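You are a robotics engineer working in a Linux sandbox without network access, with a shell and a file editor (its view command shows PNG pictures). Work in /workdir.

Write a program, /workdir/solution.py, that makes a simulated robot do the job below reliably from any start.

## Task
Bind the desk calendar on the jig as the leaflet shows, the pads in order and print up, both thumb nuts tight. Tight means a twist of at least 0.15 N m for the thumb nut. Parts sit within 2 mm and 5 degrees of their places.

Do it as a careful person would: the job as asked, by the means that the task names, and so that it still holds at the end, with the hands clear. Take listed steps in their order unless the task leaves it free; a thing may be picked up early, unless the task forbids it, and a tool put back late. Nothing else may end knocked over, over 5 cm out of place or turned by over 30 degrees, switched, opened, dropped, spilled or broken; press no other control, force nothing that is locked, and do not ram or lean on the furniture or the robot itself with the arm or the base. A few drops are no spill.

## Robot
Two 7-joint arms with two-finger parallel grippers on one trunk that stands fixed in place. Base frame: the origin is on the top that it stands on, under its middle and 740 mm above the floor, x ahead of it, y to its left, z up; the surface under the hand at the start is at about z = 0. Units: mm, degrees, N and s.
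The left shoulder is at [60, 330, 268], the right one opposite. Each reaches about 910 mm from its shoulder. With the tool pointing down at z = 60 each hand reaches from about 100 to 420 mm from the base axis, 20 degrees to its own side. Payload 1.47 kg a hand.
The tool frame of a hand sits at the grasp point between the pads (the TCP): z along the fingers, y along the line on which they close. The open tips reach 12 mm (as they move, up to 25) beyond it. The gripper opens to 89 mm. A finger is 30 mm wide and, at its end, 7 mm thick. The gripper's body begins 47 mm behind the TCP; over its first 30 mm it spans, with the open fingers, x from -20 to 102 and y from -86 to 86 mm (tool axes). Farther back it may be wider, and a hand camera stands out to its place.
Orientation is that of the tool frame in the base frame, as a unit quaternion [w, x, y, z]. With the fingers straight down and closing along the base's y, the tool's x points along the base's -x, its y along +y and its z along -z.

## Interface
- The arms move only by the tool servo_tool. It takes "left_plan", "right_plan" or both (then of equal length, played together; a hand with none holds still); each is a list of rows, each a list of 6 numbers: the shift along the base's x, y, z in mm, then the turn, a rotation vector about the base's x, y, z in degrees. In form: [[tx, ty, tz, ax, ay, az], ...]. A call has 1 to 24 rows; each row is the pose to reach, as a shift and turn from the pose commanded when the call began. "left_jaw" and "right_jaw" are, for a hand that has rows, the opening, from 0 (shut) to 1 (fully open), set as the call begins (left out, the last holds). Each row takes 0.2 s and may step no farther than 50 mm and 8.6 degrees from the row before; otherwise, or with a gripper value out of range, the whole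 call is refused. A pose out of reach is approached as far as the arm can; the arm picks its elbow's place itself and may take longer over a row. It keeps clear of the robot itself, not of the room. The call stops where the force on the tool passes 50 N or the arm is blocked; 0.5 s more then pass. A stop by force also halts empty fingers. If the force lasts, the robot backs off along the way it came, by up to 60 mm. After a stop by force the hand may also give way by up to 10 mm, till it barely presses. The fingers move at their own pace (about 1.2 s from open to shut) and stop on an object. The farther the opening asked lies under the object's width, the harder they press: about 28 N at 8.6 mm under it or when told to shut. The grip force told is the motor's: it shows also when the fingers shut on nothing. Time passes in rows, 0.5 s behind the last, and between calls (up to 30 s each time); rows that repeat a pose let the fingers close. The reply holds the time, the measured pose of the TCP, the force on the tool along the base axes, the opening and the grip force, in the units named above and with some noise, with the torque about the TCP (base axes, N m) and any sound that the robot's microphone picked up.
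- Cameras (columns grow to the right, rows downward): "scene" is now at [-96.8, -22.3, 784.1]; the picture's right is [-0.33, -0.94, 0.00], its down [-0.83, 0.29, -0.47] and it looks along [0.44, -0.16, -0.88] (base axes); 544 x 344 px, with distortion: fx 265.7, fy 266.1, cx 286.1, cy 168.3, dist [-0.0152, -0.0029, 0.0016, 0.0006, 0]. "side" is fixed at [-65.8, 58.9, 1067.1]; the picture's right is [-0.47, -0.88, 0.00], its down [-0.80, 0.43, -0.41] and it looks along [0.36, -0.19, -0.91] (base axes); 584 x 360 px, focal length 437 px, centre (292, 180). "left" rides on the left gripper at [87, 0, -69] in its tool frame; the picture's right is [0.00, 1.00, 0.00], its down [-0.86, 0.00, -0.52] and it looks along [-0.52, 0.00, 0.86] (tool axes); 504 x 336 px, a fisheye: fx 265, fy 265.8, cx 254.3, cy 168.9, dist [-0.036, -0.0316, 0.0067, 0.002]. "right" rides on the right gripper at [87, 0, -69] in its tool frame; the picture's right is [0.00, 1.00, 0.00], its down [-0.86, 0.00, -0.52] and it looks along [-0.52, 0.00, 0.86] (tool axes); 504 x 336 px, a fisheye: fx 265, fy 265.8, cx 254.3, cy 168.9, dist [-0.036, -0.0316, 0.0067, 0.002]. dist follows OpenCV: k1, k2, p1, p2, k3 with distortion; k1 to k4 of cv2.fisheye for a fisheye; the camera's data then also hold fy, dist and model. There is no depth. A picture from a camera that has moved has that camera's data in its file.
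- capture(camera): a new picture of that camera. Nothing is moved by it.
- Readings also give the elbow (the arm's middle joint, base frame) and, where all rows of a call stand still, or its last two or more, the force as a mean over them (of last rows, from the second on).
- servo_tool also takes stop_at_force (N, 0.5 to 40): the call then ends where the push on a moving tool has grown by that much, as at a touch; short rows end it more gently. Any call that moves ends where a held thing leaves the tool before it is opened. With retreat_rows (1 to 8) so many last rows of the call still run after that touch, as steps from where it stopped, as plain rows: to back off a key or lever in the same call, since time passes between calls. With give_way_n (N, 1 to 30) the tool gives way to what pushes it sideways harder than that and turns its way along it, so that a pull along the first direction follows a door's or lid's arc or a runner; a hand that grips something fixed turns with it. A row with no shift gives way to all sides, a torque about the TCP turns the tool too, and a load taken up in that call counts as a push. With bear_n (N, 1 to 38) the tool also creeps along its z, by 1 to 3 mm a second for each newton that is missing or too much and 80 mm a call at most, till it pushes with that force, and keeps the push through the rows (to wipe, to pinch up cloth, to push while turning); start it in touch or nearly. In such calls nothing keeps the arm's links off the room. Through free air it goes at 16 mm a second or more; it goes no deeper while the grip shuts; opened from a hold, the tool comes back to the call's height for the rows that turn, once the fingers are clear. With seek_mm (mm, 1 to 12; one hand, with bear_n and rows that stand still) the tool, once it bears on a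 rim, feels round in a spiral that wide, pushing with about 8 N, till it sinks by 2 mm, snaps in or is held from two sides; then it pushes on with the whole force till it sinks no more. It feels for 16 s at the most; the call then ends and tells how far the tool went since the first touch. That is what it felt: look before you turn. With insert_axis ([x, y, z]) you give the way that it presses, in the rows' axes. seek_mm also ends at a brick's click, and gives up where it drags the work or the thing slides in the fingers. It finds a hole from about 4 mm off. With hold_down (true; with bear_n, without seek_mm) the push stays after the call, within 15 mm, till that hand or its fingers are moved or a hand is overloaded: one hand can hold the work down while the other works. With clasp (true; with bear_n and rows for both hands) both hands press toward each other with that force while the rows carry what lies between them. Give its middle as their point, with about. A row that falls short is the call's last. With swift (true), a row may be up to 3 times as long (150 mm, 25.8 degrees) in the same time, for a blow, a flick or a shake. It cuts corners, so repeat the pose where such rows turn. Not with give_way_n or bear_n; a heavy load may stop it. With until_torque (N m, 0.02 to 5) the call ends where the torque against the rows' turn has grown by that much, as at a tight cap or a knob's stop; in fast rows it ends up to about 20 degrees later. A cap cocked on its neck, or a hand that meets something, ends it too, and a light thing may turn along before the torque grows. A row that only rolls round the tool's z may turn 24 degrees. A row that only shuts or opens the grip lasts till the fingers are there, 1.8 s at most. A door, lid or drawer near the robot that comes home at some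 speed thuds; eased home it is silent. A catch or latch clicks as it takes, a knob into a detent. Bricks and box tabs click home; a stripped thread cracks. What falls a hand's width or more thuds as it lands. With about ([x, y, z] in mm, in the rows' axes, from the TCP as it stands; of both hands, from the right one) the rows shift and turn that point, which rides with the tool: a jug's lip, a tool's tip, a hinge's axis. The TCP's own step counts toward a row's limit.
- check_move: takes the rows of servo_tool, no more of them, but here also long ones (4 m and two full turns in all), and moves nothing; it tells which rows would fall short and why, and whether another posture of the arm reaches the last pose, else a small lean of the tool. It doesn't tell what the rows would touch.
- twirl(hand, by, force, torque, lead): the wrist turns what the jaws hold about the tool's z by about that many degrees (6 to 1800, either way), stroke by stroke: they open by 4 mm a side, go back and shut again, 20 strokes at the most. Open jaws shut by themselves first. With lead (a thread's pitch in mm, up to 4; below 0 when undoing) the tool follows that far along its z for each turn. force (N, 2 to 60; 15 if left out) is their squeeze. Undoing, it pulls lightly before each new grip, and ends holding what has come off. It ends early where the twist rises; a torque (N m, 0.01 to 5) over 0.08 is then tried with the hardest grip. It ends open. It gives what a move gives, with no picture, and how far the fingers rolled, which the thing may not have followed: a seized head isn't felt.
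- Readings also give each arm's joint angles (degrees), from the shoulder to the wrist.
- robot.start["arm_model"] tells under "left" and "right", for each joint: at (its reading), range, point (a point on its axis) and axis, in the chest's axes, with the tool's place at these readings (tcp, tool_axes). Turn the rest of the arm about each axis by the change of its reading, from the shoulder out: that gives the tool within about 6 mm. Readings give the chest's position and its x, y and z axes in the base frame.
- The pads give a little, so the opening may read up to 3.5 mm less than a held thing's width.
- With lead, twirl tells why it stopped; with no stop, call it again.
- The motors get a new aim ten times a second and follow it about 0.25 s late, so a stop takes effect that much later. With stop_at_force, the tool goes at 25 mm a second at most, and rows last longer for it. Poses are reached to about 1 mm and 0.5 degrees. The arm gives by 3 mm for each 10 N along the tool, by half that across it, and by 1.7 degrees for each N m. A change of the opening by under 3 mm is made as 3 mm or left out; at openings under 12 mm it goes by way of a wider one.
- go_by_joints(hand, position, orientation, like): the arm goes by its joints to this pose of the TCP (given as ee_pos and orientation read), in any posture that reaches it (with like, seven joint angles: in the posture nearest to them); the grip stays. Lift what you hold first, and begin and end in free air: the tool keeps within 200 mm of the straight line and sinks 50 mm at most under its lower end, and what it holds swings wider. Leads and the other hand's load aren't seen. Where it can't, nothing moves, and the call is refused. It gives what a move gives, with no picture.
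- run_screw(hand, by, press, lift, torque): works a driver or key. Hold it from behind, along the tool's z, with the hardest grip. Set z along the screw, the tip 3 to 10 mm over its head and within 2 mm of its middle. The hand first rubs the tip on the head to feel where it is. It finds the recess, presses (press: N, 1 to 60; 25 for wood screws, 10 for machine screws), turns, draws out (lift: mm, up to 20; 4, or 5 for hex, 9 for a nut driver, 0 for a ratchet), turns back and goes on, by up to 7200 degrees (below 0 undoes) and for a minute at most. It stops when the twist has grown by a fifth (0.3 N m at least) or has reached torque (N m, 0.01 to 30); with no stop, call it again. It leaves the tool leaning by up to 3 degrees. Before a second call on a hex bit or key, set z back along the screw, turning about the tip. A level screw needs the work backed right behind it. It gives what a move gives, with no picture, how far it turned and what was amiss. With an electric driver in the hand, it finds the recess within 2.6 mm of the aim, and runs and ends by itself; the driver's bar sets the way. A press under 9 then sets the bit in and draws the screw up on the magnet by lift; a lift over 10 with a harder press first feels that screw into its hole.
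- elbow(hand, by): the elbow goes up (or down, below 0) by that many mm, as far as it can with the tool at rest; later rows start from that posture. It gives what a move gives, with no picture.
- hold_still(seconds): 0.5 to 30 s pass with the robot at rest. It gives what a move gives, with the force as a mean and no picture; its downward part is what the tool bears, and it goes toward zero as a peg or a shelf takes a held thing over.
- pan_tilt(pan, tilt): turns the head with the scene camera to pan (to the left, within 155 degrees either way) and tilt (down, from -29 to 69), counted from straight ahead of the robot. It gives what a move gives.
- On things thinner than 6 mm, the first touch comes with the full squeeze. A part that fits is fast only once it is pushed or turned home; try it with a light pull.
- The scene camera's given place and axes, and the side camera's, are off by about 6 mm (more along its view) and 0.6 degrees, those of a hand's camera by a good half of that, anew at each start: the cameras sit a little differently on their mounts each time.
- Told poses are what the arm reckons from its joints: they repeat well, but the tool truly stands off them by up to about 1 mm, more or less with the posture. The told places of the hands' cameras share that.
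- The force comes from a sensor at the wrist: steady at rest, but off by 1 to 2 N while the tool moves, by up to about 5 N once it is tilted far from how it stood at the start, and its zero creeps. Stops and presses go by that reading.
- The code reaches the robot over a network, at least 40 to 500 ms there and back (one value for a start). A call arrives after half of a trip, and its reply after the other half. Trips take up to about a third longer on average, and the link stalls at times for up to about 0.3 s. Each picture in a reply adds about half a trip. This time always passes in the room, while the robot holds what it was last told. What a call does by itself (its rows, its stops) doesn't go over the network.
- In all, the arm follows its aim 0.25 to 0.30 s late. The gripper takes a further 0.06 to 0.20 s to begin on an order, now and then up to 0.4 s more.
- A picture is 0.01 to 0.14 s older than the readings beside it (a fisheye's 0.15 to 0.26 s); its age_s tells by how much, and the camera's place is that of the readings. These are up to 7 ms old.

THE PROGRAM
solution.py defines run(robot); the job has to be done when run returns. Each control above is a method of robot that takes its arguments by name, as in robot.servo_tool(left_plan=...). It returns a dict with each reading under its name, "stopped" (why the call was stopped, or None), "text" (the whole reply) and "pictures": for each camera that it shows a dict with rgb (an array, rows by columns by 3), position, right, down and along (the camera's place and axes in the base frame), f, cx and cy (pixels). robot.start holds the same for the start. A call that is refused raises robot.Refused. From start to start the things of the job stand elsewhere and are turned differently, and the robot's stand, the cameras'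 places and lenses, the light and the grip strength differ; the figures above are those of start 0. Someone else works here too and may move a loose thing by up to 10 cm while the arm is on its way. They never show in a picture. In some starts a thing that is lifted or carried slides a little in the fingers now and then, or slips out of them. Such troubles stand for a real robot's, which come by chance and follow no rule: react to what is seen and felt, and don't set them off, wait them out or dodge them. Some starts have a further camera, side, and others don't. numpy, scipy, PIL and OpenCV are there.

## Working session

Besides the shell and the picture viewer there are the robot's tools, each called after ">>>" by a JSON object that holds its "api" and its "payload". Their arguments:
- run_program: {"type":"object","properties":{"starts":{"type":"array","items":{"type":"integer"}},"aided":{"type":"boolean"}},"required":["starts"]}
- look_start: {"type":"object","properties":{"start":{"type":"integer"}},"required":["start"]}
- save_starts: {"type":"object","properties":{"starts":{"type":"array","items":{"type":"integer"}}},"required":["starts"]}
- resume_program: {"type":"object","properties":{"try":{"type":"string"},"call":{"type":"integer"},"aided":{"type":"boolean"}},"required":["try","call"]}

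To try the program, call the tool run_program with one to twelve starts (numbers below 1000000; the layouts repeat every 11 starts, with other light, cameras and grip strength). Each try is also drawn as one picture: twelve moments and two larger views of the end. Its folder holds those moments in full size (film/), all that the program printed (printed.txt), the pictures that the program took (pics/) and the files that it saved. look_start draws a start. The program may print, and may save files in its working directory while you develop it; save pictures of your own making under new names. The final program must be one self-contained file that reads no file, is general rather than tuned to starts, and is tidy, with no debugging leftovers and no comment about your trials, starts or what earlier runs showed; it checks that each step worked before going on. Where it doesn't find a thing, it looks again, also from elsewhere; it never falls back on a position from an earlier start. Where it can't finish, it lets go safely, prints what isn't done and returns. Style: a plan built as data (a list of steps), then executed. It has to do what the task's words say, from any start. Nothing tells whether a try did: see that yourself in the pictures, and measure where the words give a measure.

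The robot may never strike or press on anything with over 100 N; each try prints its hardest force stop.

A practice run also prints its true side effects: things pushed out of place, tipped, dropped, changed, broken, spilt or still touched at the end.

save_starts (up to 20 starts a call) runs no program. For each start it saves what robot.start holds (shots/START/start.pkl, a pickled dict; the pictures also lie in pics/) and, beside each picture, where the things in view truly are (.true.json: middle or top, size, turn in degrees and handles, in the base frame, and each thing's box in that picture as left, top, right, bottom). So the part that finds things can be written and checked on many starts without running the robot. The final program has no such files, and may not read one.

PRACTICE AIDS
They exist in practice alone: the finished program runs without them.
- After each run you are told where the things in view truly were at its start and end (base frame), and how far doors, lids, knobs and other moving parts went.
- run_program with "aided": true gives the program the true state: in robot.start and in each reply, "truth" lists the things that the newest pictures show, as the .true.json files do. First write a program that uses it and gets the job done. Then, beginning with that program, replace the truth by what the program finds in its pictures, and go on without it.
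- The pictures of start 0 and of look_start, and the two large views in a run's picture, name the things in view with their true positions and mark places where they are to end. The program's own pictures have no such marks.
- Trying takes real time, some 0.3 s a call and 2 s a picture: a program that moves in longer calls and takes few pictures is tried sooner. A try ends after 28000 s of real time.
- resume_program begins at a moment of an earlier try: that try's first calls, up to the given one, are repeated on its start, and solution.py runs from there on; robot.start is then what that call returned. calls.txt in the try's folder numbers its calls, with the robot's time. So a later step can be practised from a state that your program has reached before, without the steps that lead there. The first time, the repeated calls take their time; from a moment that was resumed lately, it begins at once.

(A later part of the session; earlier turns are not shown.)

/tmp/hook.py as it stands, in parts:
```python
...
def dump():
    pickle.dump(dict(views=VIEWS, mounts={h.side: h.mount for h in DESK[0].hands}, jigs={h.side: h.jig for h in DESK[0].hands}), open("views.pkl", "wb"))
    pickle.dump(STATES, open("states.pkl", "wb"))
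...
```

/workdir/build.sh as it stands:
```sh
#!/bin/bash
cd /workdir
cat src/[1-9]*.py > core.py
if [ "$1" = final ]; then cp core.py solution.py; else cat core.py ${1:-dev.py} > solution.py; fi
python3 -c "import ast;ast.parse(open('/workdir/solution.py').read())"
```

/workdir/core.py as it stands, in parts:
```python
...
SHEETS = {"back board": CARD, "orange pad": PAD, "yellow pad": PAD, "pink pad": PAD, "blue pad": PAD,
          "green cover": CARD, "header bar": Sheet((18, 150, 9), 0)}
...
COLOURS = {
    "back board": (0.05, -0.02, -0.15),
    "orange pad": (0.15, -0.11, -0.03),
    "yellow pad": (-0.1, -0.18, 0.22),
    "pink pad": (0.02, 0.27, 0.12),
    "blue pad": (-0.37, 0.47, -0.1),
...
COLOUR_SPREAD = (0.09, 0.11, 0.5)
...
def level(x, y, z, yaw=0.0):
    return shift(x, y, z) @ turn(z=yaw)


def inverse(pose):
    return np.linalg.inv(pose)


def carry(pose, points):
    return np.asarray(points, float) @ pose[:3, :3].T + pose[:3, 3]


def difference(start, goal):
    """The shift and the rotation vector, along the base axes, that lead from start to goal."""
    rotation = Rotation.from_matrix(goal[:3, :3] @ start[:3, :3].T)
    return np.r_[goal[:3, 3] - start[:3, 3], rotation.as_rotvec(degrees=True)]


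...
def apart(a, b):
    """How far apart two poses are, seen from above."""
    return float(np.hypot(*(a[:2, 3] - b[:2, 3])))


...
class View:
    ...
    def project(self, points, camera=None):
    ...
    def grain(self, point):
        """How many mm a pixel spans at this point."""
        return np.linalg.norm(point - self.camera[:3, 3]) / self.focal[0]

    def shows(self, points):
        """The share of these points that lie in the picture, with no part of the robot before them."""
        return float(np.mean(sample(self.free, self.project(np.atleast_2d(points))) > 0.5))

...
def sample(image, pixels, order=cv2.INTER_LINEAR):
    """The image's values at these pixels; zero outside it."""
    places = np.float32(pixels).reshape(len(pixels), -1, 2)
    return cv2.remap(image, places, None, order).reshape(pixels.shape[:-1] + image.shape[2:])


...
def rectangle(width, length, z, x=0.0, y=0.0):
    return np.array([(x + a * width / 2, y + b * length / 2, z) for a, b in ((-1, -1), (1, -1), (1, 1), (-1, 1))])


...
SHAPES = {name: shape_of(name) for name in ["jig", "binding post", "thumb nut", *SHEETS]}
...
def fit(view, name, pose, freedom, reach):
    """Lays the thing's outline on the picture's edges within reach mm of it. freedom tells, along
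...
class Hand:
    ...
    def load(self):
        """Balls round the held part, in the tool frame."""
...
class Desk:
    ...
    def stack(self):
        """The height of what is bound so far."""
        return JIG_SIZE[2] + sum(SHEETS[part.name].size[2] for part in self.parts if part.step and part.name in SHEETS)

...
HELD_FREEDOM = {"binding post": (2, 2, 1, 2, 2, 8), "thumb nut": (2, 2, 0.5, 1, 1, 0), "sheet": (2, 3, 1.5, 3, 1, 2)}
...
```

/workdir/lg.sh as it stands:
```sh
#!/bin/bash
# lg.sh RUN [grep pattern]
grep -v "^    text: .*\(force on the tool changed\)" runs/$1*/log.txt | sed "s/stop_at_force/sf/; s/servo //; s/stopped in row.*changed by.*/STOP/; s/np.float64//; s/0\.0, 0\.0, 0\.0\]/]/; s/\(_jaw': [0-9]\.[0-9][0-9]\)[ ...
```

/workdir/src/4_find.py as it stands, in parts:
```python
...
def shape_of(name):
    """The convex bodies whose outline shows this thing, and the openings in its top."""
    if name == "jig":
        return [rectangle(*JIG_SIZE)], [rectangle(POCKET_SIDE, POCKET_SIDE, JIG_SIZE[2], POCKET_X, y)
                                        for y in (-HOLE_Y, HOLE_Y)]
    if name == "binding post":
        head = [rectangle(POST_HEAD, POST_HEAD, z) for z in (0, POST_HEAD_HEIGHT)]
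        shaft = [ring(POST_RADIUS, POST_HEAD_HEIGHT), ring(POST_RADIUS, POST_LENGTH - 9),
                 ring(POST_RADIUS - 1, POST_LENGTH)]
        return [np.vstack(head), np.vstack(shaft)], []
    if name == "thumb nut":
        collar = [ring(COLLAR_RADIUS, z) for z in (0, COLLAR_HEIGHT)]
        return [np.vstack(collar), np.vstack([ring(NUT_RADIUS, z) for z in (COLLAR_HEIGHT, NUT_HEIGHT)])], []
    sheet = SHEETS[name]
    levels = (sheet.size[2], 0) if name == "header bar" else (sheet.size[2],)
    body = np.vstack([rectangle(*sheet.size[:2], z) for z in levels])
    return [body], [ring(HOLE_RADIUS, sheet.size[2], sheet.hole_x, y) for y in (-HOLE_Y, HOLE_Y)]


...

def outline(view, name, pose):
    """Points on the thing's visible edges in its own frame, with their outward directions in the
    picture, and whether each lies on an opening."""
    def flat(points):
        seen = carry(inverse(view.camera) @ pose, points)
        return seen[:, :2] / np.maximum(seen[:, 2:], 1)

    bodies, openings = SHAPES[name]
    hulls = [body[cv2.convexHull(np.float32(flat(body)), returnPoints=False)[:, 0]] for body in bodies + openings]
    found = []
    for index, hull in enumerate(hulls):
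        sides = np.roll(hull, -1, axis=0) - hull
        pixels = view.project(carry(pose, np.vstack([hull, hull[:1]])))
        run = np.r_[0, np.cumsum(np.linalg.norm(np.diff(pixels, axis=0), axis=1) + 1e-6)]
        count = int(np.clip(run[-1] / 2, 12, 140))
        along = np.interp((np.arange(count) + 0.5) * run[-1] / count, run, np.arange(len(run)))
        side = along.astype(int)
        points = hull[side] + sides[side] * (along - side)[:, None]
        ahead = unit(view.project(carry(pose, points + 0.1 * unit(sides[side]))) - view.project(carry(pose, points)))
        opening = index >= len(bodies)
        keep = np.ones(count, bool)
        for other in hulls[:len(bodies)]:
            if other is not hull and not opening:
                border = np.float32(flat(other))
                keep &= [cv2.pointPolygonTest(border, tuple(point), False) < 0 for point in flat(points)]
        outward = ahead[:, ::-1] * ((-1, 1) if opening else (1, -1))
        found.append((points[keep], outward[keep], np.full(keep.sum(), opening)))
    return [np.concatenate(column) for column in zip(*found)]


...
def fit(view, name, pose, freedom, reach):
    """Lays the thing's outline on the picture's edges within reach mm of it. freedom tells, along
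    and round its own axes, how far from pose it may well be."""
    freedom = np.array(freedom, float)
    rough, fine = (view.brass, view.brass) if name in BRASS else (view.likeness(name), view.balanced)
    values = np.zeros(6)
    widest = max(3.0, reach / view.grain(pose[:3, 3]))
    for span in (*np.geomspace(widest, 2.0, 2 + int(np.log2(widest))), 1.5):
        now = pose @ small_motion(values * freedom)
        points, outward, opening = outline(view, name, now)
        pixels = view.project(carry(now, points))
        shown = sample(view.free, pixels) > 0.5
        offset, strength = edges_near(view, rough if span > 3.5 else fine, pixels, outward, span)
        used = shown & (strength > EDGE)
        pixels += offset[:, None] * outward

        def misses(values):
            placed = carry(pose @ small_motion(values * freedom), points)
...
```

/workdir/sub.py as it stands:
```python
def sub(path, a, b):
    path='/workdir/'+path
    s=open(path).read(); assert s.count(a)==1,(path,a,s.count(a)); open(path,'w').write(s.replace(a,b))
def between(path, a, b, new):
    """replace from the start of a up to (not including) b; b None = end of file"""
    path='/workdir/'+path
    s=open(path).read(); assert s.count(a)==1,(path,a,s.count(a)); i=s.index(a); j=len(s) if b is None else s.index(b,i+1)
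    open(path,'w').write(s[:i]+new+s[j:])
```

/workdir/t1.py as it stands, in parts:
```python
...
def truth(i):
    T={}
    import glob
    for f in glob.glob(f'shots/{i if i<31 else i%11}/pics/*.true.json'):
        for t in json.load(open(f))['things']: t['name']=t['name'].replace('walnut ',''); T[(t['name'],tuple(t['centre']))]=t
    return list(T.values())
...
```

View /tmp/m.png

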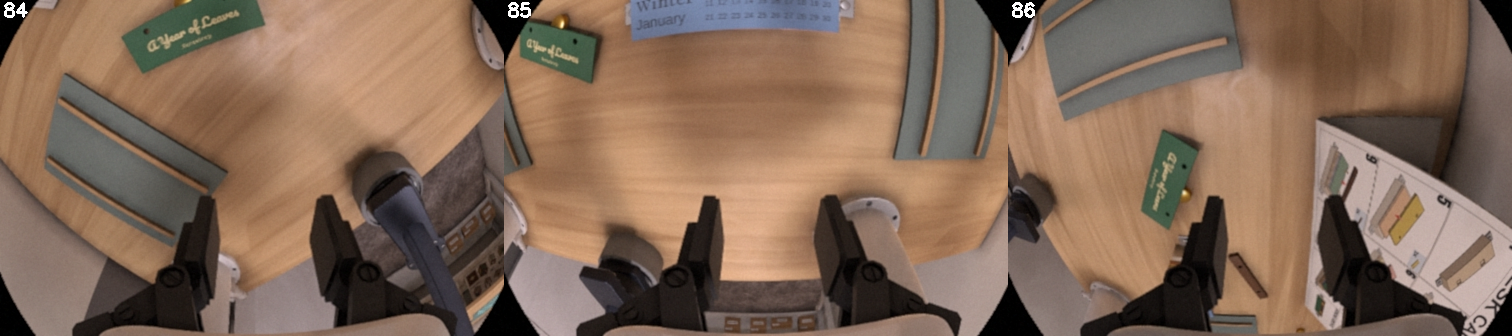

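```bash
cd /workdir && ./lg.sh 018_start119 "." 150 | awk '/call 239/{c=1} c' | grep -v "hold_still\|text:" | sed 's/ M \[[^]]*\]//' | awk '/=====.*thread/{t=1;n=0} {n++} (!t && /seen|fit|choose|=====/) || (t && n<16) || /TROUBLE/' | head -64 | cut -c1-135
```

```text
===== 11 ('bind', 'orange pad', None) call 239 cpu 85 wall 922
    seen thumb nut (213.4 -7.4 -0.0 | 0.0 0.0 0.0) grain 1.28 sup 1.00
    seen thumb nut (541.4 -308.9 -0.0 | 0.0 0.0 0.0) grain 1.11 sup 1.00
    seen thumb nut (544.4 -302.1 0.0 | 0.0 0.0 0.0) grain 1.57 sup 1.00
    fit rested orange pad (273.5 261.2 17.2 | 0.0 0.0 -6.1) d [-0.01 -0.21  0.16  0.    0.    0.  ] shown 1.00 sup 0.98 open 0.96 miss 
    seen thumb nut (213.2 -6.1 -0.0 | 0.0 0.0 0.0) grain 1.16 sup 1.00
    seen orange pad (273.5 261.2 17.2 | 0.0 0.0 -6.1) grain 1.21 sup 0.98
    choose orange pad (273.5 261.2 17.2 | 0.0 0.0 -6.1) ('left', (0.57), '(275.6 281.3 39.1 | 0.0 -20.0 -96.1)', [-45.0, -28.0, 0.0, 14
    fit rested orange pad (273.2 260.9 16.9 | 0.0 0.0 -6.1) d [-0.02 -0.18 -0.14  0.    0.    0.01] shown 1.00 sup 0.98 open 1.00 miss 
    seen orange pad (273.2 260.9 16.9 | 0.0 0.0 -6.1) grain 0.78 sup 0.98
    fit rested orange pad (273.2 260.8 16.9 | 0.0 0.0 -6.1) d [-0.02 -0.15 -0.09  0.    0.   -0.  ] shown 1.00 sup 0.97 open 0.97 miss 
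    seen thumb nut (214.4 6.6 -0.1 | 0.0 0.0 0.0) grain 1.51 sup 0.78
    seen orange pad (273.2 260.8 16.9 | 0.0 0.0 -6.1) grain 0.58 sup 0.97
    fit inspect orange pad (273.4 260.1 42.3 | 0.1 0.4 -6.1) d [ 0.59 -0.53 -0.12  0.09  0.36 -0.02] shown 0.82 sup 0.88 open 1.00 miss
    fit inspect orange pad (332.9 -172.5 126.1 | 3.8 -0.2 0.6) d [ 0.09  0.85 -2.09  3.92 -0.21  0.4 ] shown 0.83 sup 0.95 open 1.00 mi
===== 12 ('thread',) call 293 cpu 103 wall 1108
294 493s l (3, [0.2, -0.3, -39.6, -3.8, 0.2, -0.3])  -> (333.2 -153.8 111.0 | -0.0 -23.9 -89.6) F [0.4, 0.3, -0.5] o 56.0 
295 capture {'camera': 'left'} view 71
    fit inspect orange pad (333.4 -176.0 88.7 | 0.1 0.3 0.4) d [-0.02 -0.36 -0.07  0.02  0.19 -0.11] shown 0.82 sup 0.91 open 1.00 miss
296 494s l (2, [-0.6, 1.7, -7.7, -0.1, -0.3, -0.1])  -> (332.8 -151.5 102.8 | 0.4 -24.0 -89.8) F [0.3, 0.5, -0.5] o 56.0 
297 495s l (2, [-0.2, -0.6, 0.0, 0.0, 0.1, -0.1])  -> (332.5 -152.3 102.8 | 0.4 -24.0 -89.8) F [0.4, 0.6, -0.4] o 56.0 
298 499s l (24, [0.1, 0.2, -44.5, 0.0, 0.1, -0.1]) {'sf': 7.0} -> (332.6 -153.3 77.7 | 0.3 -24.1 -90.1) F [0.5, 0.7, -0.4] o 56
299 500s l (2, [0.0, 0.0, 2.0, ])  -> (332.1 -151.9 79.7 | 0.2 -24.2 -90.1) F [0.6, 0.4, -0.5] o 56.0 
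300 501s l (2, [0.1, 0.2, 0.0, 0.2, -0.1, 0.5])  -> (331.9 -152.0 80.6 | 0.3 -23.7 -89.7) F [0.4, 0.3, -0.5] o 56.0 
301 502s l (2, [0.3, 0.3, 0.0, -0.3, -0.0, 0.1])  -> (333.0 -151.6 80.6 | 0.3 -24.2 -89.6) F [0.2, 0.5, -0.5] o 56.0 
302 506s l (13, [-0.8, -0.1, -22.3, 0.2, -0.1, 0.0]) {'sf': 7.0} -> (332.7 -152.6 60.3 | 0.4 -23.5 -89.5) F [1.0, 0.5, 3.8] o 56
303 508s l (5, [0.0, 0.0, 0.0, ]) {'left_jaw': 0.79} -> (332.6 -152.4 60.2 | 0.2 -23.5 -89.5) F [0.5, 0.5, 0.0] o 71.2 
304 510s l (7, [0.0, 0.0, 45.0, ])  -> (331.8 -151.9 103.4 | 0.2 -23.5 -89.5) F [0.6, 0.3, -0.2] o 71.2 
305 capture {'camera': 'left'} view 72
    fit confirm orange pad (332.9 -174.8 32.8 | -0.1 0.3 0.7) d [ 0.07 -0.46 -0.23 -0.05  0.26  0.33] shown 1.00 sup 0.96 open 0.84 mis
===== 14 ('thread',) call 323 cpu 106 wall 1206
324 541s r (4, [-1.0, -1.0, -42.5, -0.2, -0.8, -0.2])  -> (332.0 -175.7 107.6 | -0.0 0.3 89.9) F [0.0, -0.2, -0.5] o 56.0 
325 capture {'camera': 'right'} view 77
    fit inspect yellow pad (331.9 -175.4 88.2 | -0.2 0.1 -0.0) d [ 0.02  0.01 -0.02  0.08  0.02 -0.06] shown 0.81 sup 0.99 open 1.00 mi
326 542s r (2, [0.5, 0.6, -7.2, 0.2, -0.1, 0.1])  -> (332.9 -174.4 99.9 | 0.0 0.3 90.0) F [0.0, -0.5, -0.2] o 56.0 
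327 543s r (2, [-0.4, -0.7, 0.0, 0.2, -0.1, -0.0])  -> (332.3 -175.6 99.9 | -0.2 -0.1 90.0) F [0.0, -0.3, -0.2] o 56.0 
328 544s r (2, [0.2, 0.5, 0.0, -0.2, 0.2, -0.0])  -> (332.4 -175.4 99.9 | -0.0 0.3 89.8) F [-0.1, -0.5, -0.2] o 56.0 
329 547s r (21, [0.1, 0.3, -38.5, 0.2, -0.1, 0.2]) {'sf': 7.0} -> (332.9 -174.5 86.0 | -0.4 -0.2 90.0) F [-0.1, -0.4, 0.5] o 56.0
330 548s r (2, [0.0, 0.0, 2.0, ])  -> (332.9 -174.7 88.1 | -0.3 0.3 90.0) F [-0.2, -0.3, -0.2] o 56.0 
331 549s r (2, [-0.7, -0.1, 0.0, 0.2, 0.3, 0.2])  -> (332.0 -174.2 87.7 | 0.2 0.2 90.2) F [0.1, -0.3, -0.3] o 56.0 
332 550s r (2, [0.2, -0.6, 0.0, 0.1, -0.3, 0.0])  -> (331.4 -175.5 87.9 | -0.4 -0.2 90.0) F [-0.1, -0.3, -0.3] o 56.0 
333 554s r (15, [0.8, 0.7, -26.5, -0.4, 0.3, 0.2]) {'sf': 7.0} -> (332.4 -174.9 61.7 | -0.1 0.2 90.5) F [0.2, -0.5, -0.3] o 56.0 
334 556s r (5, [0.0, 0.0, 0.0, ]) {'right_jaw': 0.79} -> (332.5 -174.9 61.7 | -0.1 0.2 90.4) F [0.0, -0.4, 0.0] o 70.9 
335 558s r (7, [0.0, 0.0, 45.0, ])  -> (332.8 -174.6 106.6 | -0.1 0.2 90.5) F [0.0, -0.2, -0.1] o 70.9 
336 capture {'camera': 'right'} view 78
===== 16 ('thread',) call 354 cpu 111 wall 1301
355 587s l (4, [-0.0, -0.0, -40.6, -0.2, 0.3, 0.3])  -> (332.4 -181.4 109.3 | 0.3 -19.6 90.5) F [0.4, 0.0, -0.5] o 56.0 
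356 capture {'camera': 'left'} view 83
    fit inspect pink pad (332.3 -174.6 87.3 | -0.3 0.3 0.5) d [-0.04 -0.02 -0.06  0.01  0.08  0.01] shown 0.82 sup 0.93 open 0.30 miss 
357 589s l (2, [0.4, 0.2, -6.4, 0.3, -0.3, -0.2])  -> (333.1 -180.6 103.0 | 0.1 -20.1 90.6) F [0.5, 0.0, -0.6] o 56.0 
358 590s l (2, [-0.3, -0.6, 0.0, -0.2, -0.1, -0.2])  -> (332.7 -181.7 102.9 | -0.4 -19.9 90.1) F [0.6, -0.1, -0.5] o 56.0 
359 592s l (18, [0.1, 0.5, -33.0, 0.0, 0.3, 0.4]) {'sf': 7.0} -> (332.7 -181.9 97.9 | -0.5 -19.9 90.5) F [0.2, 0.0, 0.1] o 56.0 
360 592s l (2, [0.0, 0.0, 2.0, ])  -> (333.0 -181.7 99.9 | 0.1 -19.7 90.2) F [0.2, -0.1, -0.5] o 56.0 
361 594s l (2, [-0.6, 0.8, 0.0, 0.2, -0.1, 0.3])  -> (332.1 -180.7 99.6 | -0.0 -19.8 90.7) F [0.5, 0.0, -0.6] o 56.0 
362 595s l (2, [0.3, -0.2, 0.0, 0.1, 0.0, -0.1])  -> (333.3 -181.1 99.5 | -0.0 -19.8 90.7) F [0.4, 0.1, -0.9] o 56.0 
363 596s l (16, [-0.9, 0.2, -29.6, 0.1, 0.0, -0.1]) {'sf': 7.0} -> (333.0 -181.4 98.0 | -0.2 -19.9 90.8) F [0.5, 0.0, 0.4] o 56.0 
364 597s l (2, [0.0, 0.0, 2.0, ])  -> (333.4 -180.7 99.9 | -0.0 -19.8 90.7) F [0.3, 0.0, -0.7] o 56.0 
365 598s l (2, [-0.6, -1.2, 0.0, 0.1, 0.0, -0.0])  -> (332.0 -182.3 99.7 | -0.1 -19.9 90.8) F [0.2, 0.1, -0.6] o 56.0 
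366 599s l (2, [0.8, 0.4, 0.0, 0.0, 0.1, -0.0])  -> (333.3 -181.6 99.5 | -0.0 -19.8 90.7) F [0.2, 0.0, -0.6] o 56.0 
367 601s l (16, [-0.5, -0.3, -29.6, 0.1, 0.0, -0.0]) {'sf': 7.0} -> (333.7 -182.2 98.1 | -0.2 -19.8 90.8) F [0.2, 0.0, 0.8] o 56
!!! TROUBLE the sheet does not go down the posts
===== 18 ('thread',) call 426 cpu 111 wall 1502
427 671s l (4, [-0.3, -0.0, -40.5, -0.7, -0.0, -0.1])  -> (332.5 -180.9 109.4 | -0.1 -19.2 90.4) F [0.3, -0.3, -0.4] o 56.0 
428 capture {'camera': 'left'} view 85
```

```bash
cd /workdir && ./lg.sh 018_start119 "." 170 | awk '/call 354/{c=1} /call 600/{c=0} c' | grep -E "sf|=====|fit|TROUBLE" | sed 's/ M \[[^]]*\]//; s/(.*{.sf.: 7.0} ->//' | cut -c1-125 | awk '{ if ($0 ~ /STOP/) printf "%s,%s,%s ", $4,$5,$6; else print }' | head -40; python3 vw.py 018_start119 2 130,0,390,230 78 82 83
```

```text
===== 16 ('thread',) call 354 cpu 111 wall 1301
    fit inspect pink pad (332.3 -174.6 87.3 | -0.3 0.3 0.5) d [-0.04 -0.02 -0.06  0.01  0.08  0.01] shown 0.82 sup 0.93 open 
(332.7,-181.9,97.9 (333.0,-181.4,98.0 (333.7,-182.2,98.1 (333.6,-180.9,97.8 (332.3,-181.6,98.1 (333.8,-182.7,97.9 (332.9,-180.3,98.0 (332.5,-182.8,98.0 (334.5,-182.0,97.9 (331.3,-181.0,98.0 (333.6,-183.7,98.1 (333.4,-180.6,98.1 (330.8,-182.3,97.8 (335.1,-182.0,98.2 (331.6,-179.3,97.9 (332.6,-183.8,97.8 !!! TROUBLE the sheet does not go down the posts
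===== 17 ('bind', 'pink pad', None) call 423 cpu 111 wall 1497
    fit inspect pink pad (333.1 -174.0 128.6 | 0.7 0.0 0.4) d [-0.01  0.12  0.2   0.55 -0.1   0.17] shown 0.79 sup 0.95 open 
===== 18 ('thread',) call 426 cpu 111 wall 1502
    fit inspect pink pad (332.6 -174.1 87.6 | -0.0 -0.1 0.4) d [ 0.    0.01  0.03  0.12  0.02 -0.04] shown 0.79 sup 0.94 open
(333.6,-182.4,98.1 (332.8,-181.3,97.9 (332.9,-181.7,98.0 (334.0,-180.8,98.2 (332.4,-182.1,97.9 (334.1,-182.1,97.8 (332.6,-180.0,97.7 (332.1,-182.6,98.0 (334.8,-180.6,97.8 (332.0,-180.7,97.9 (334.3,-183.6,97.7 (333.3,-179.7,97.8 (331.0,-182.8,97.7 (335.3,-182.4,97.6 (332.6,-179.9,97.6 (332.9,-183.2,97.4 !!! TROUBLE the sheet does not go down the posts
===== 19 ('bind', 'pink pad', None) call 495 cpu 112 wall 1700
    fit inspect pink pad (332.7 -174.3 128.7 | 0.7 0.2 0.8) d [-0.19  0.21  0.24  0.72  0.04  0.22] shown 0.80 sup 0.88 open 
===== 20 ('thread',) call 498 cpu 112 wall 1705
    fit inspect pink pad (333.0 -174.0 88.0 | 0.2 -0.2 0.1) d [ 0.18  0.02 -0.02  0.1  -0.18 -0.03] shown 0.79 sup 0.92 open 
(333.2,-182.8,97.6 (332.9,-181.4,97.7 (333.2,-181.5,97.8 (333.9,-180.3,97.5 (331.5,-182.2,97.5 (334.3,-182.2,97.6 (332.4,-180.4,97.6 (333.2,-182.4,97.8 (334.0,-182.0,97.7 (330.4,-180.7,97.8 (333.5,-182.6,97.6 (333.1,-179.6,97.7 (331.4,-182.7,97.6 (334.7,-181.6,97.5 (332.2,-181.1,97.6 (333.2,-184.2,88.4 (332.3,-183.3,88.9 (332.9,-184.0,82.8 (332.1,-183.5,80.9 580 852s l  (332.9 -185.8 72.8 | -0.2 -17.6 91.0) F [0.5, 1.0, 3.8] o 56.0 
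584 856s l  (332.5 -183.8 72.4 | 0.1 -17.8 90.9) F [0.4, 0.6, 3.9] o 56.0 
588 861s l  (333.3 -185.5 72.3 | 0.2 -18.0 91.3) F [0.8, 0.7, 3.4] o 56.0 
592 865s l  (333.5 -183.3 72.4 | 0.2 -18.1 90.8) F [-1.6, -1.3, 3.2] o 56.0 
596 870s l  (331.5 -184.6 71.7 | 0.2 -18.0 90.4) F [0.4, 0.5, 3.5] o 56.0 
    fit confirm pink pad (332.2 -173.9 44.4 | 0.1 0.1 0.1) d [-0.68  0.42 -0.62  0.05  0.14 -0.23] shown 1.00 sup 0.98 open 0
===== 21 ('bind', 'blue pad', None) call 599 cpu 113 wall 2065
    fit rested blue pad (260.7 -438.7 16.8 | 0.0 0.0 14.6) d [-0.04  0.11 -0.18  0.    0.    0.  ] shown 1.00 sup 1.00 open 1
    fit rested blue pad (260.7 -438.6 16.9 | 0.0 0.0 14.6) d [-0.03  0.11 -0.13  0.    0.   -0.  ] shown 1.00 sup 1.00 open 1
611 892s r (8, [0.3, 0.6, -25.0, 0.3, 0.4, -0.1]) {'sf': 6.0} -> (260.7 -438.2 35.8 | 0.0 -0.4 104.7) F [-0.3, -0.2, 0.4] o 7
    fit inspect blue pad (260.8 -438.3 41.7 | 0.1 0.0 14.7) d [ 0.01  0.15 -0.09  0.11  0.04  0.04] shown 0.80 sup 0.99 open 
    fit inspect blue pad (332.5 -175.9 130.8 | 0.0 -0.2 -0.1) d [-0.06 -0.28  0.03  0.14 -0.17  0.03] shown 0.79 sup 1.00 ope
===== 22 ('thread',) call 618 cpu 115 wall 2101
    fit inspect blue pad (332.5 -174.3 88.1 | -0.0 -0.3 -0.1) d [-0.02 -0.02  0.03 -0.02 -0.07  0.02] shown 0.80 sup 1.00 ope
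(333.3,-174.1,85.9 627 914s r  (331.6 -173.5 73.7 | 0.2 -0.2 90.2) F [-0.2, -0.3, -0.2] o 56.0 
    fit confirm blue pad (332.0 -173.8 50.7 | 0.3 -0.1 0.3) d [-0.5   0.96 -0.32  0.27 -0.07  0.22] shown 1.00 sup 1.00 open 
===== 23 ('bind', 'green cover', None) call 630 cpu 115 wall 2126
    fit rested green cover (366.5 246.0 17.2 | 0.0 0.0 -6.4) d [-0.01 -0.16  0.23  0.    0.   -0.  ] shown 1.00 sup 0.91 open
    fit rested green cover (366.4 245.9 17.3 | 0.0 0.0 -6.4) d [-0.02 -0.26  0.31  0.    0.    0.  ] shown 1.00 sup 0.84 open
640 934s l (8, [-0.2, 0.4, -24.9, 0.0, 0.2, -0.1]) {'sf': 6.0} -> (367.1 246.4 36.8 | 0.3 -0.1 83.5) F [0.2, -0.2, -0.3] o 71
    fit inspect green cover (365.9 245.5 41.6 | -0.1 -0.6 -6.1) d [ 0.48 -0.11 -0.18 -0.14 -0.61  0.24] shown 0.84 sup 0.92 o
    fit inspect green cover (332.9 -174.3 130.5 | 0.1 -0.5 0.4) d [-0.08  0.04 -0.32  0.16 -0.47 -0.14] shown 0.82 sup 0.87 o
===== 24 ('thread',) call 647 cpu 118 wall 2173
    fit inspect green cover (333.1 -174.1 87.0 | -0.1 0.7 0.4) d [ 0.07  0.47 -0.04  0.01  0.88  0.01] shown 0.82 sup 0.92 op
652 951s l  (333.2 -173.5 79.7 | 0.8 0.2 89.7) F [0.3, -0.1, -0.3] o 56.0 
    fit confirm green cover (333.1 -173.9 56.4 | 0.2 -0.1 0.1) d [ 0.25  0.45 -0.59  0.2  -0.1  -0.26] shown 1.00 sup 0.93 op
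===== 25 ('bind', 'header bar', None) call 655 cpu 118 wall 2193
    fit rested header bar (430.1 41.8 -0.0 | 0.0 0.0 -17.4) d [-0.02 -0.08 -0.05  0.    0.   -0.  ] shown 1.00 sup 0.89 open 
```

View /tmp/m.png

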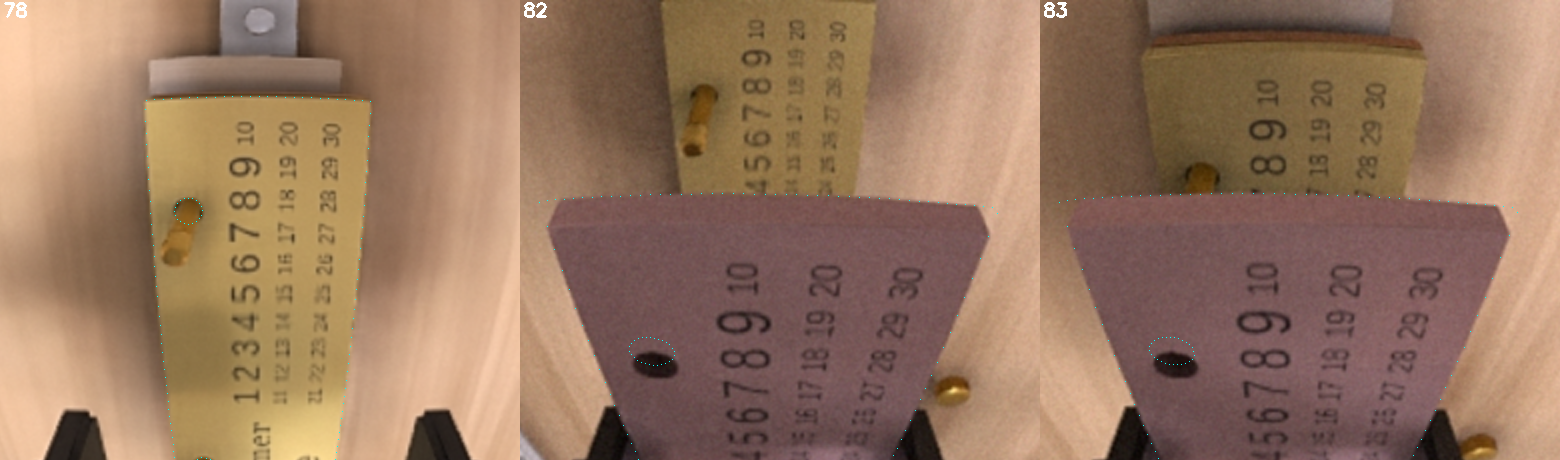

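```bash
cd /workdir && cat > t14.py <<'P'
from vw import *
import core,sys
TOP=dict(SHAPES); FULL={n:([np.vstack([rectangle(*SHEETS[n].size[:2],z) for z in (SHEETS[n].size[2],0)])],SHAPES[n][1]) for n in SHEETS}
rows={'held':[],'loose':[],'seat':[]}
for run in ['018_start119','018_start116','018_start113','017_start1','018_start120']:
    V=load(run)
    for v in V:
        side,pose,op,jig,held,grip=v.hand
        for name,p in v.fits[-1:]:
            if name not in SHEETS or name=='header bar': continue
            kind='held' if held==name else 'seat' if p[2,3]>25 else 'loose'
            start=pose@inverse(grip) if kind=='held' else p
            out=[]
            for S in (TOP,FULL):
                core.SHAPES[name]=S[name]
                out.append(fit(v,name,start,HELD_FREEDOM['sheet'] if kind=='held' else (5,5,.3,0,0,3) if kind=='loose' else (2,)*6,4.0 if kind=='held' else 2.0))
            core.SHAPES[name]=TOP[name]
            a,b=out; d=difference(a.pose,b.pose)
            rows[kind].append((a.support,a.openings,a.miss,b.support,b.openings,b.miss,np.hypot(*d[:2]),d[2]))
            if kind=='held' and np.hypot(*d[:2])>.6: print(run,v.n,name,np.array(rows[kind][-1]))
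for k,r in rows.items(): r=np.array(r); print(k,len(r),r.mean(0),r.min(0)[:6],r.max(0)[6:])
P
python3 t14.py
```

```text
018_start119 70 orange pad [ 0.95  1.    0.29  0.98  1.    0.27  0.73 -0.17]
018_start119 75 yellow pad [ 0.96  0.58  0.36  0.98  1.    0.2   0.8  -0.21]
018_start119 77 yellow pad [ 0.99  1.    0.22  0.96  0.55  0.39  0.86 -0.24]
018_start119 81 pink pad [ 0.88  0.65  0.5   0.89  1.    0.33  4.28 -0.5 ]
018_start119 82 pink pad [ 0.88  0.4   0.53  0.98  1.    0.23  4.22 -0.46]
018_start119 83 pink pad [ 0.93  0.3   0.55  0.98  1.    0.25  4.23 -0.46]
018_start119 84 pink pad [ 0.95  0.35  0.56  0.96  1.    0.26  4.1  -0.4 ]
018_start119 85 pink pad [ 0.94  0.33  0.52  0.98  1.    0.22  4.06 -0.43]
018_start119 86 pink pad [ 0.88  0.38  0.55  0.96  1.    0.25  3.89 -0.42]
018_start119 87 pink pad [ 0.92  0.35  0.57  0.99  1.    0.25  3.88 -0.42]
018_start119 91 blue pad [ 0.99  1.    0.18  0.97  0.48  0.38  0.85 -0.12]
018_start119 92 blue pad [ 1.    0.98  0.19  0.98  0.64  0.33  0.82 -0.23]
018_start119 93 blue pad [ 1.    1.    0.18  0.99  0.57  0.32  0.82 -0.2 ]
018_start116 48 yellow pad [ 0.96  0.56  0.41  0.99  0.97  0.21  0.96 -0.24]
018_start116 49 yellow pad [ 0.99  1.    0.19  0.97  0.55  0.4   1.04 -0.21]
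018_start116 50 yellow pad [ 0.96  1.    0.22  0.96  0.53  0.42  1.05 -0.2 ]
018_start116 67 pink pad [ 1.    1.    0.21  0.99  0.52  0.39  0.82 -0.15]
018_start116 68 pink pad [ 0.96  0.79  0.38  0.96  1.    0.25  0.65 -0.23]
018_start116 69 pink pad [ 0.93  0.93  0.37  0.93  1.    0.28  0.67 -0.3 ]
018_start113 47 orange pad [ 0.99  1.    0.17  0.97  0.48  0.4   1.14 -0.24]
018_start113 48 orange pad [ 0.96  1.    0.25  0.97  0.5   0.41  1.11 -0.2 ]
018_start113 49 orange pad [ 0.99  1.    0.2   0.99  0.45  0.4   1.1  -0.14]
018_start113 53 yellow pad [ 0.99  1.    0.2   0.96  0.48  0.4   1.1  -0.23]
018_start113 54 yellow pad [ 0.98  1.    0.2   0.98  0.5   0.39  1.04 -0.17]
018_start113 55 yellow pad [ 1.    1.    0.17  0.98  0.5   0.37  1.05 -0.19]
018_start113 60 pink pad [ 0.99  1.    0.25  0.97  0.6   0.37  0.97 -0.26]
018_start113 61 pink pad [ 0.96  1.    0.29  0.96  0.55  0.41  0.92 -0.19]
018_start113 71 blue pad [ 1.    1.    0.21  1.    0.57  0.34  0.86 -0.22]
018_start113 72 blue pad [ 1.    1.    0.19  1.    0.57  0.33  0.85 -0.14]
018_start113 73 blue pad [ 1.    1.    0.21  1.    0.6   0.34  0.84 -0.12]
017_start1 47 yellow pad [ 0.95  0.54  0.4   0.96  1.    0.2   1.07 -0.25]
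017_start1 48 yellow pad [ 1.    0.98  0.19  0.98  0.51  0.41  1.16 -0.22]
017_start1 49 yellow pad [ 0.98  1.    0.22  0.98  0.46  0.43  1.16 -0.2 ]
017_start1 53 pink pad [ 0.97  0.46  0.42  0.99  1.    0.17  1.94 -0.34]
017_start1 55 pink pad [ 0.97  1.    0.22  0.96  0.47  0.44  2.03 -0.24]
018_start120 46 yellow pad [ 0.93  0.57  0.43  0.95  1.    0.24  0.84 -0.19]
018_start120 47 yellow pad [ 0.98  1.    0.24  1.    0.52  0.37  0.88 -0.19]
018_start120 48 yellow pad [ 1.    1.    0.23  0.99  0.52  0.36  0.91 -0.24]
018_start120 53 pink pad [ 0.98  0.91  0.22  0.93  0.52  0.46  2.02 -0.26]
018_start120 54 pink pad [ 0.99  0.98  0.2   0.97  0.5   0.43  2.09 -0.37]
018_start120 58 blue pad [ 0.97  1.    0.23  0.96  0.5   0.44  0.98 -0.11]
018_start120 59 blue pad [ 0.99  0.95  0.21  1.    0.55  0.37  0.95 -0.24]
018_start120 60 blue pad [ 1.    1.    0.19  0.99  0.5   0.36  0.96 -0.24]
held 95 [ 0.96  0.89  0.29  0.96  0.83  0.3   0.82 -0.16] [0.73 0.3  0.17 0.76 0.45 0.17] [4.28 0.06]
loose 103 [ 0.98  0.98  0.24  0.95  0.92  0.29  0.57 -0.12] [0.31 0.16 0.13 0.31 0.16 0.12] [4.01 0.14]
seat 29 [ 0.95  0.78  0.33  0.95  0.7   0.35  0.42 -0.11] [0.78 0.58 0.25 0.78 0.45 0.22] [1.29 0.23]
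```

```bash
cd /workdir && for s in 111 113 114 115 118 119 120; do echo "--- $s"; ./lg.sh 018_start$s "choose|fit (locate|rested)|TROUBLE|seen" 140 | awk '/choose/{c=$0; name=$2" "$3; l=""} /fit locate/{l=$0} /seen/{if($2" "$3==name)l=$0} /TROUBLE.*(no longer|moved)/{print substr(c,5,100); print substr(l,5,140); print}' ; done
```

```text
--- 111
choose back board (404.8 -194.0 27.7 | 0.0 0.0 1.8) ('left', (1.0), '(404.8 -194.0 46.7 | 0.0 -0.0 9
fit locate back board (405.1 -192.6 27.7 | 0.0 -0.0 1.3) d [ 0.26  1.47  0.03  0.01 -0.01 -0.45] shown 0.86 sup 0.02 open 0.19 miss 1.43
!!! TROUBLE the back board is no longer where it was
choose header bar (354.3 -0.9 -0.1 | 0.0 0.0 -22.8) ('left', (1.0), '(354.3 -0.9 28.0 | 0.0 -0.0 -11
seen header bar (300.1 18.5 -0.2 | 0.0 0.0 -19.7) grain 0.64 sup 0.93
!!! TROUBLE the header bar has been moved
choose header bar (300.1 18.5 -0.2 | 0.0 0.0 -19.7) ('left', (1.0), '(300.1 18.5 27.9 | 0.0 -0.0 70.
seen header bar (274.1 27.6 0.0 | 0.0 0.0 -18.8) grain 0.89 sup 0.91
!!! TROUBLE the header bar has been moved
--- 113
choose orange pad (274.0 -366.1 16.9 | 0.0 0.0 -6.4) ('left', (0.81), '(274.4 -362.2 37.8 | -0.0 10.
fit locate orange pad (273.1 -365.6 16.9 | -0.1 -0.0 -6.2) d [-0.88  0.54  0.02 -0.08  0.    0.18] shown 1.00 sup 0.09 open 0.36 miss 1.
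!!! TROUBLE the orange pad is no longer where it was
choose blue pad (184.9 -324.0 17.1 | 0.0 0.0 173.7) ('left', (0.0), '(187.9 -297.2 37.9 | -0.0 -10.0
seen blue pad (181.4 -356.9 17.2 | 0.0 0.0 -6.3) grain 0.92 sup 1.00
!!! TROUBLE the blue pad has been moved
choose thumb nut (294.2 -122.0 0.1 | 0.0 0.0 0.0) ('left', (1.0), '(294.2 -122.0 28.6 | 0.0 -0.0 0.0
fit locate thumb nut (294.5 -120.7 0.1 | 0.0 0.0 0.0) d [-0.01  0.93  0.    0.    0.    0.  ] shown 1.00 sup 0.11 open 0.00 miss 1.35
!!! TROUBLE the thumb nut is no longer where it was
--- 114
choose binding post (174.2 -165.8 -0.1 | 0.0 0.0 21.6) ('left', (0.94), '(170.1 -168.8 54.7 | 0.0 -0

!!! TROUBLE the robot refused go_by_joints: it found no way there; nothing moved
choose blue pad (208.5 -351.9 17.0 | 0.0 0.0 176.2) ('left', (0.41), '(208.5 -351.9 36.1 | 0.0 -0.0 
seen blue pad (205.9 -384.7 17.2 | 0.0 0.0 -3.9) grain 0.77 sup 0.86
!!! TROUBLE the blue pad has been moved
--- 115
choose orange pad (177.0 248.7 17.1 | 0.0 0.0 -0.3) ('right', (0.06), '(176.8 221.8 37.9 | -0.0 10.0

!!! TROUBLE the robot refused go_by_joints: it found no way there; nothing moved
choose thumb nut (328.1 -140.0 0.1 | 0.0 0.0 0.0) ('left', (0.88), '(339.3 -140.0 31.2 | 0.0 12.0 0.
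fit locate thumb nut (327.5 -140.4 0.0 | 0.0 0.0 0.0) d [-0.11  0.64  0.    0.    0.    0.  ] shown 1.00 sup 0.18 open 0.00 miss 1.24
!!! TROUBLE the thumb nut is no longer where it was
choose thumb nut (328.1 -140.0 0.1 | 0.0 0.0 0.0) ('left', (0.88), '(339.3 -140.0 31.2 | 0.0 12.0 0.
fit locate thumb nut (327.5 -140.4 0.0 | 0.0 0.0 0.0) d [-0.11  0.64  0.    0.    0.    0.  ] shown 1.00 sup 0.18 open 0.00 miss 1.24
!!! TROUBLE the robot refused go_by_joints: it found no way there; nothing moved
--- 118
choose orange pad (318.2 -389.8 16.7 | 0.0 0.0 -1.5) ('right', (0.93), '(318.2 -389.8 35.7 | 0.0 -0.
fit locate orange pad (318.5 -389.7 16.7 | 0.0 -0.2 -3.3) d [ 0.3   0.1   0.01  0.03 -0.18 -1.76] shown 1.00 sup 0.36 open 0.31 miss 1.0
!!! TROUBLE the orange pad is no longer where it was
choose thumb nut (399.6 -237.0 -0.0 | 0.0 0.0 0.0) ('left', (1.0), '(399.6 -237.0 28.5 | 0.0 -0.0 0.
fit locate thumb nut (396.3 -236.2 -0.1 | 0.0 0.0 0.0) d [-0.88  0.38  0.02  0.    0.    0.  ] shown 1.00 sup 0.31 open 0.00 miss 1.13
!!! TROUBLE the thumb nut is no longer where it was
--- 119
choose orange pad (273.5 257.3 17.1 | 0.0 0.0 -6.3) ('left', (0.59), '(272.6 249.1 38.9 | 0.0 -20.0 
seen orange pad (274.3 256.8 16.9 | 0.0 0.0 -6.4) grain 0.54 sup 1.00
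!!! TROUBLE the robot refused go_by_joints: it found no way there; nothing moved
choose thumb nut (217.3 -5.0 -0.0 | 0.0 0.0 0.0) ('left', (0.98), '(217.3 -5.0 28.5 | 0.0 -0.0 -120.
fit locate thumb nut (212.0 -6.0 0.1 | 0.0 0.0 0.0) d [0. 0. 0. 0. 0. 0.] shown 1.00 sup 0.00 open 0.00 miss 1.49
!!! TROUBLE the thumb nut is no longer where it was
--- 120
choose back board (305.7 -427.0 17.0 | 0.0 0.0 -153.3) ('right', (0.8), '(311.1 -437.7 36.1 | -0.0 -
seen back board (319.3 -456.6 17.1 | 0.0 0.0 26.5) grain 0.87 sup 0.97
!!! TROUBLE the back board has been moved
```

```bash
cd /workdir && for s in 114 115 119 117 113; do echo "--- $s"; ./lg.sh 018_start$s "." 150 | grep -v "hold_still\|capture\|seen\|REFUSED\|text" | sed 's/ F \[.*//' | grep -m2 -B4 "TROUBLE.*\(refused\|free way\|get through\)"; done
```

```text
--- 114
76 152s go_by l   -> (517.7 107.2 169.7 | 0.1 -0.1 44.8)
    fit rested pink pad (532.8 239.9 17.2 | 0.0 0.0 -1.6) d [-0.1  -1.21  0.24  0.    0.   -0.23] shown 0.79 sup 1.00 open 1.00 miss 0.34
===== 0 ('bind', 'binding post', 0) call 78 cpu 52 wall 382
    choose binding post (174.2 -165.8 -0.1 | 0.0 0.0 21.6) ('left', (0.94), '(170.1 -168.8 54.7 | 0.0 -0.0 -143.4)', [-30.0, -28.0, 0.0, 143.0, -0.0, 
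!!! TROUBLE the robot refused go_by_joints: it found no way there; nothing moved
--- 115
    fit confirm back board (282.3 -175.5 31.9 | -1.3 -0.1 0.6) d [ 0.12 -0.66  1.86 -1.26 -0.1   0.52] shown 1.00 sup 0.76 open 0.66 miss 0.58
===== 6 ('bind', 'orange pad', None) call 149 cpu 59 wall 695
    choose orange pad (177.0 248.7 17.1 | 0.0 0.0 -0.3) ('right', (0.06), '(176.8 221.8 37.9 | -0.0 10.0 -90.3)', [-19.0, -31.0, 25.0, 142.0, 14.0, 66
150 305s r (4, [0.0, 0.0, 50.4, ])  -> (282.3 -174.1 150.2 | 0.1 -0.9 90.3)
!!! TROUBLE the robot refused go_by_joints: it found no way there; nothing moved
--
!!! TROUBLE the thumb nut is no longer where it was
330 627s l (11, [0.0, 0.0, 84.7, ])  -> (339.0 -140.4 150.5 | 0.0 11.9 0.1)
===== 20 ('bind', 'thumb nut', 0) call 330 cpu 119 wall 1463
331 629s go_by l   -> (310.2 -199.5 219.6 | 0.1 0.1 -0.1)
!!! TROUBLE the robot refused go_by_joints: it found no way there; nothing moved
--- 119
173 293s go_by l   -> (359.5 1.4 220.1 | -0.2 0.1 45.0)
176 297s go_by l   -> (432.1 154.8 250.3 | -1.4 -2.8 89.3)
177 299s go_by l   -> (384.7 272.2 230.2 | -0.0 0.1 169.8)
179 303s go_by r   -> (510.0 -409.3 169.6 | -0.1 0.2 90.0)
!!! TROUBLE the robot refused go_by_joints: it found no way there; nothing moved
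--- 117
    fit confirm thumb nut (350.5 -131.3 68.0 | -0.2 0.6 150.1) d [ 0.47 -1.29 -0.96 -0.13 -0.63 -0.05] shown 1.00 sup 0.88 open 0.00 miss 0.44
===== 20 ('bind', 'thumb nut', 1) call 326 cpu 75 wall 1882
    choose thumb nut (200.4 -221.0 0.0 | 0.0 0.0 0.0) ('left', (0.47), '(200.4 -221.0 28.5 | 0.0 -0.0 0.0)', [81.0, 41.0, -135.0, 141.0, 29.0, 73.0, -
    choose thumb nut (200.4 -221.0 0.0 | 0.0 0.0 0.0) ('left', (0.9), '(198.6 -227.8 28.5 | 0.0 -0.0 75.0)', [10.0, -28.0, 0.0, 143.0, 0.0, 65.0, -0.0
!!! TROUBLE the right arm has no free way
===== 21 ('bind', 'thumb nut', 1) call 326 cpu 122 wall 1930
    choose thumb nut (200.4 -221.0 0.0 | 0.0 0.0 0.0) ('left', (0.47), '(200.4 -221.0 28.5 | 0.0 0.0 -135.0)', [81.0, 41.0, -135.0, 141.0, 29.0, 73.0,
    choose thumb nut (200.4 -221.0 0.0 | 0.0 0.0 0.0) ('left', (0.9), '(203.9 -215.0 28.5 | 0.0 -0.0 -120.0)', [10.0, -28.0, 0.0, 143.0, 0.0, 65.0, -0
!!! TROUBLE the right arm has no free way
--- 113
264 520s go_by l   -> (384.8 387.8 230.2 | 0.0 0.2 -170.1)
266 525s go_by r   -> (179.4 -375.2 150.1 | -0.1 39.8 -96.2)
    fit rested blue pad (180.6 -356.9 16.9 | 0.0 0.0 -6.4) d [-0.   -0.   -0.06  0.    0.   -0.  ] shown 1.00 sup 1.00 open 1.00 miss 0.19
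269 530s r (5, [-0.9, 1.3, -76.7, 0.3, -0.1, -0.0]) {'right_jaw': 0.79} -> (178.5 -373.8 103.1 | 0.1 40.2 -96.2)
!!! TROUBLE the right hand did not get through (out of reach)
```

```bash
cd /workdir && python3 - <<'P'
from sub import *
sub('src/4_find.py','''    levels = (sheet.size[2], 0) if name == "header bar" else (sheet.size[2],)
    body = np.vstack([rectangle(*sheet.size[:2], z) for z in levels])
''','''    body = np.vstack([rectangle(*sheet.size[:2], z) for z in (sheet.size[2], 0)])
''')
sub('src/4_find.py','def outline(view, name, pose):','def outline(view, name, pose, top_only=False):')
sub('src/4_find.py','''    bodies, openings = SHAPES[name]
    hulls''','''    bodies, openings = SHAPES[name]
    bodies = [bodies[0][:4]] if top_only else bodies
    hulls''')
sub('src/4_find.py','''    and round its own axes, how far from pose it may well be."""
''','''    and round its own axes, how far from pose it may well be. A sheet's sides stand out from what
    is behind them in one light and from its top in another, so both outlines are tried."""
    return min((fit_outline(view, name, pose, freedom, reach, top_only)
                for top_only in ((True, False) if name in SHEETS else (False,))), key=lambda seen: seen.miss)


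def fit_outline(view, name, pose, freedom, reach, top_only):
''')
sub('src/4_find.py','outline(view, name, now)','outline(view, name, now, top_only)')
P
./build.sh final; cat > t15.py <<'P'
from vw import *
import glob
st={}
for d in sorted(glob.glob('runs/01[78]_*')):
    run=d[5:]; s=int(run.split('start')[1]); T=[t for t in truth(s%11) if t['name'] in SHEETS]; V=load(run)
    for v in V[1:]:
        for t in T:
            n=t['name']; p=level(*t['centre'][:2],t['foot_top_z'][0],t['yaw']+90)
            if any(q[0]==n and (q[2] or apart(q[1],p)>20) for q in v.parts) or v.hand[4] or s in(116,119) and v.n>40: continue
            top=SHAPES[n][0][0]; g=np.stack(np.meshgrid(np.linspace(-.7,.7,9),np.linspace(-.9,.9,41),1),-1).reshape(-1,3); X=carry(p,g*top.max(0))
            gr=v.grain(p[:3,3])
            if gr>1.45 or v.shows(X)<.7: continue
            px=v.project(X); c=sample(v.colour,px)[sample(v.free,px)>.5]; m=np.median(c,0)
            who=min(COLOURS,key=lambda k:np.linalg.norm((m-COLOURS[k])/COLOUR_SPREAD))
            lum=c[:,2]; ink=np.mean(np.abs(lum-m[2])>.2); dif=np.mean(np.abs(np.diff(sample(v.colour,px)[:,2].reshape(41,9),axis=0)))
            st.setdefault(n,[]).append((*m,ink,dif,gr,s,v.n,who==n))
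            if who!=n: print(run,v.n,n,'->',who,m,round(gr,2))
pickle.dump(st,open('/tmp/col.pkl','wb'))
for n,a in st.items():
    a=np.array(a); print(n,len(a),'med',np.median(a[:,:5],0),'min',a[:,:5].min(0),'max',a[:,:5].max(0))
P
python3 t15.py | cut -c1-170
```

```text
017_start0 1 header bar -> pink pad [-0.03  0.22 -0.16] 0.98
017_start0 15 header bar -> pink pad [-0.03  0.22 -0.19] 1.01
017_start0 76 header bar -> back board [ 0.01 -0.    0.03] 0.99
017_start2 19 header bar -> pink pad [-0.01  0.16 -0.32] 1.29
017_start2 41 header bar -> back board [ 0.03  0.06 -0.38] 1.06
017_start2 81 header bar -> back board [ 0.01 -0.01  0.04] 1.13
018_start111 73 header bar -> back board [-0.02  0.01  0.22] 0.6
018_start113 11 back board -> orange pad [ 0.1  -0.09 -0.57] 1.16
018_start113 44 pink pad -> header bar [ 0.1   0.17 -0.35] 1.16
018_start115 19 header bar -> pink pad [-0.    0.16 -0.41] 1.15
018_start118 11 back board -> orange pad [ 0.12 -0.1  -0.53] 1.07
header bar 220 med [ 0.1   0.02 -0.71  0.05  0.08] min [-0.03 -0.03 -1.05  0.01  0.02] max [0.14 0.22 0.22 0.73 0.17]
back board 105 med [ 0.05 -0.03 -0.21  0.02  0.03] min [ 0.01 -0.1  -0.6   0.01  0.01] max [0.12 0.01 0.04 0.54 0.07]
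blue pad 101 med [-0.37  0.48 -0.07  0.06  0.06] min [-0.4   0.42 -0.54  0.01  0.02] max [-0.32  0.52  0.37  0.5   0.12]
orange pad 46 med [ 0.19 -0.15 -0.27  0.11  0.08] min [ 0.11 -0.2  -0.56  0.01  0.03] max [ 0.22 -0.1   0.15  0.49  0.14]
green cover 87 med [-0.54  0.02 -0.36  0.2   0.09] min [-0.57 -0.05 -0.72  0.13  0.05] max [-0.5   0.06 -0.04  0.8   0.14]
yellow pad 94 med [-0.08 -0.2   0.17  0.14  0.07] min [-0.12 -0.26 -0.13  0.01  0.02] max [-0.04 -0.15  0.37  0.59  0.13]
pink pad 59 med [0.02 0.26 0.04 0.07 0.06] min [-0.01  0.17 -0.35  0.02  0.03] max [0.1  0.29 0.32 0.58 0.11]
```

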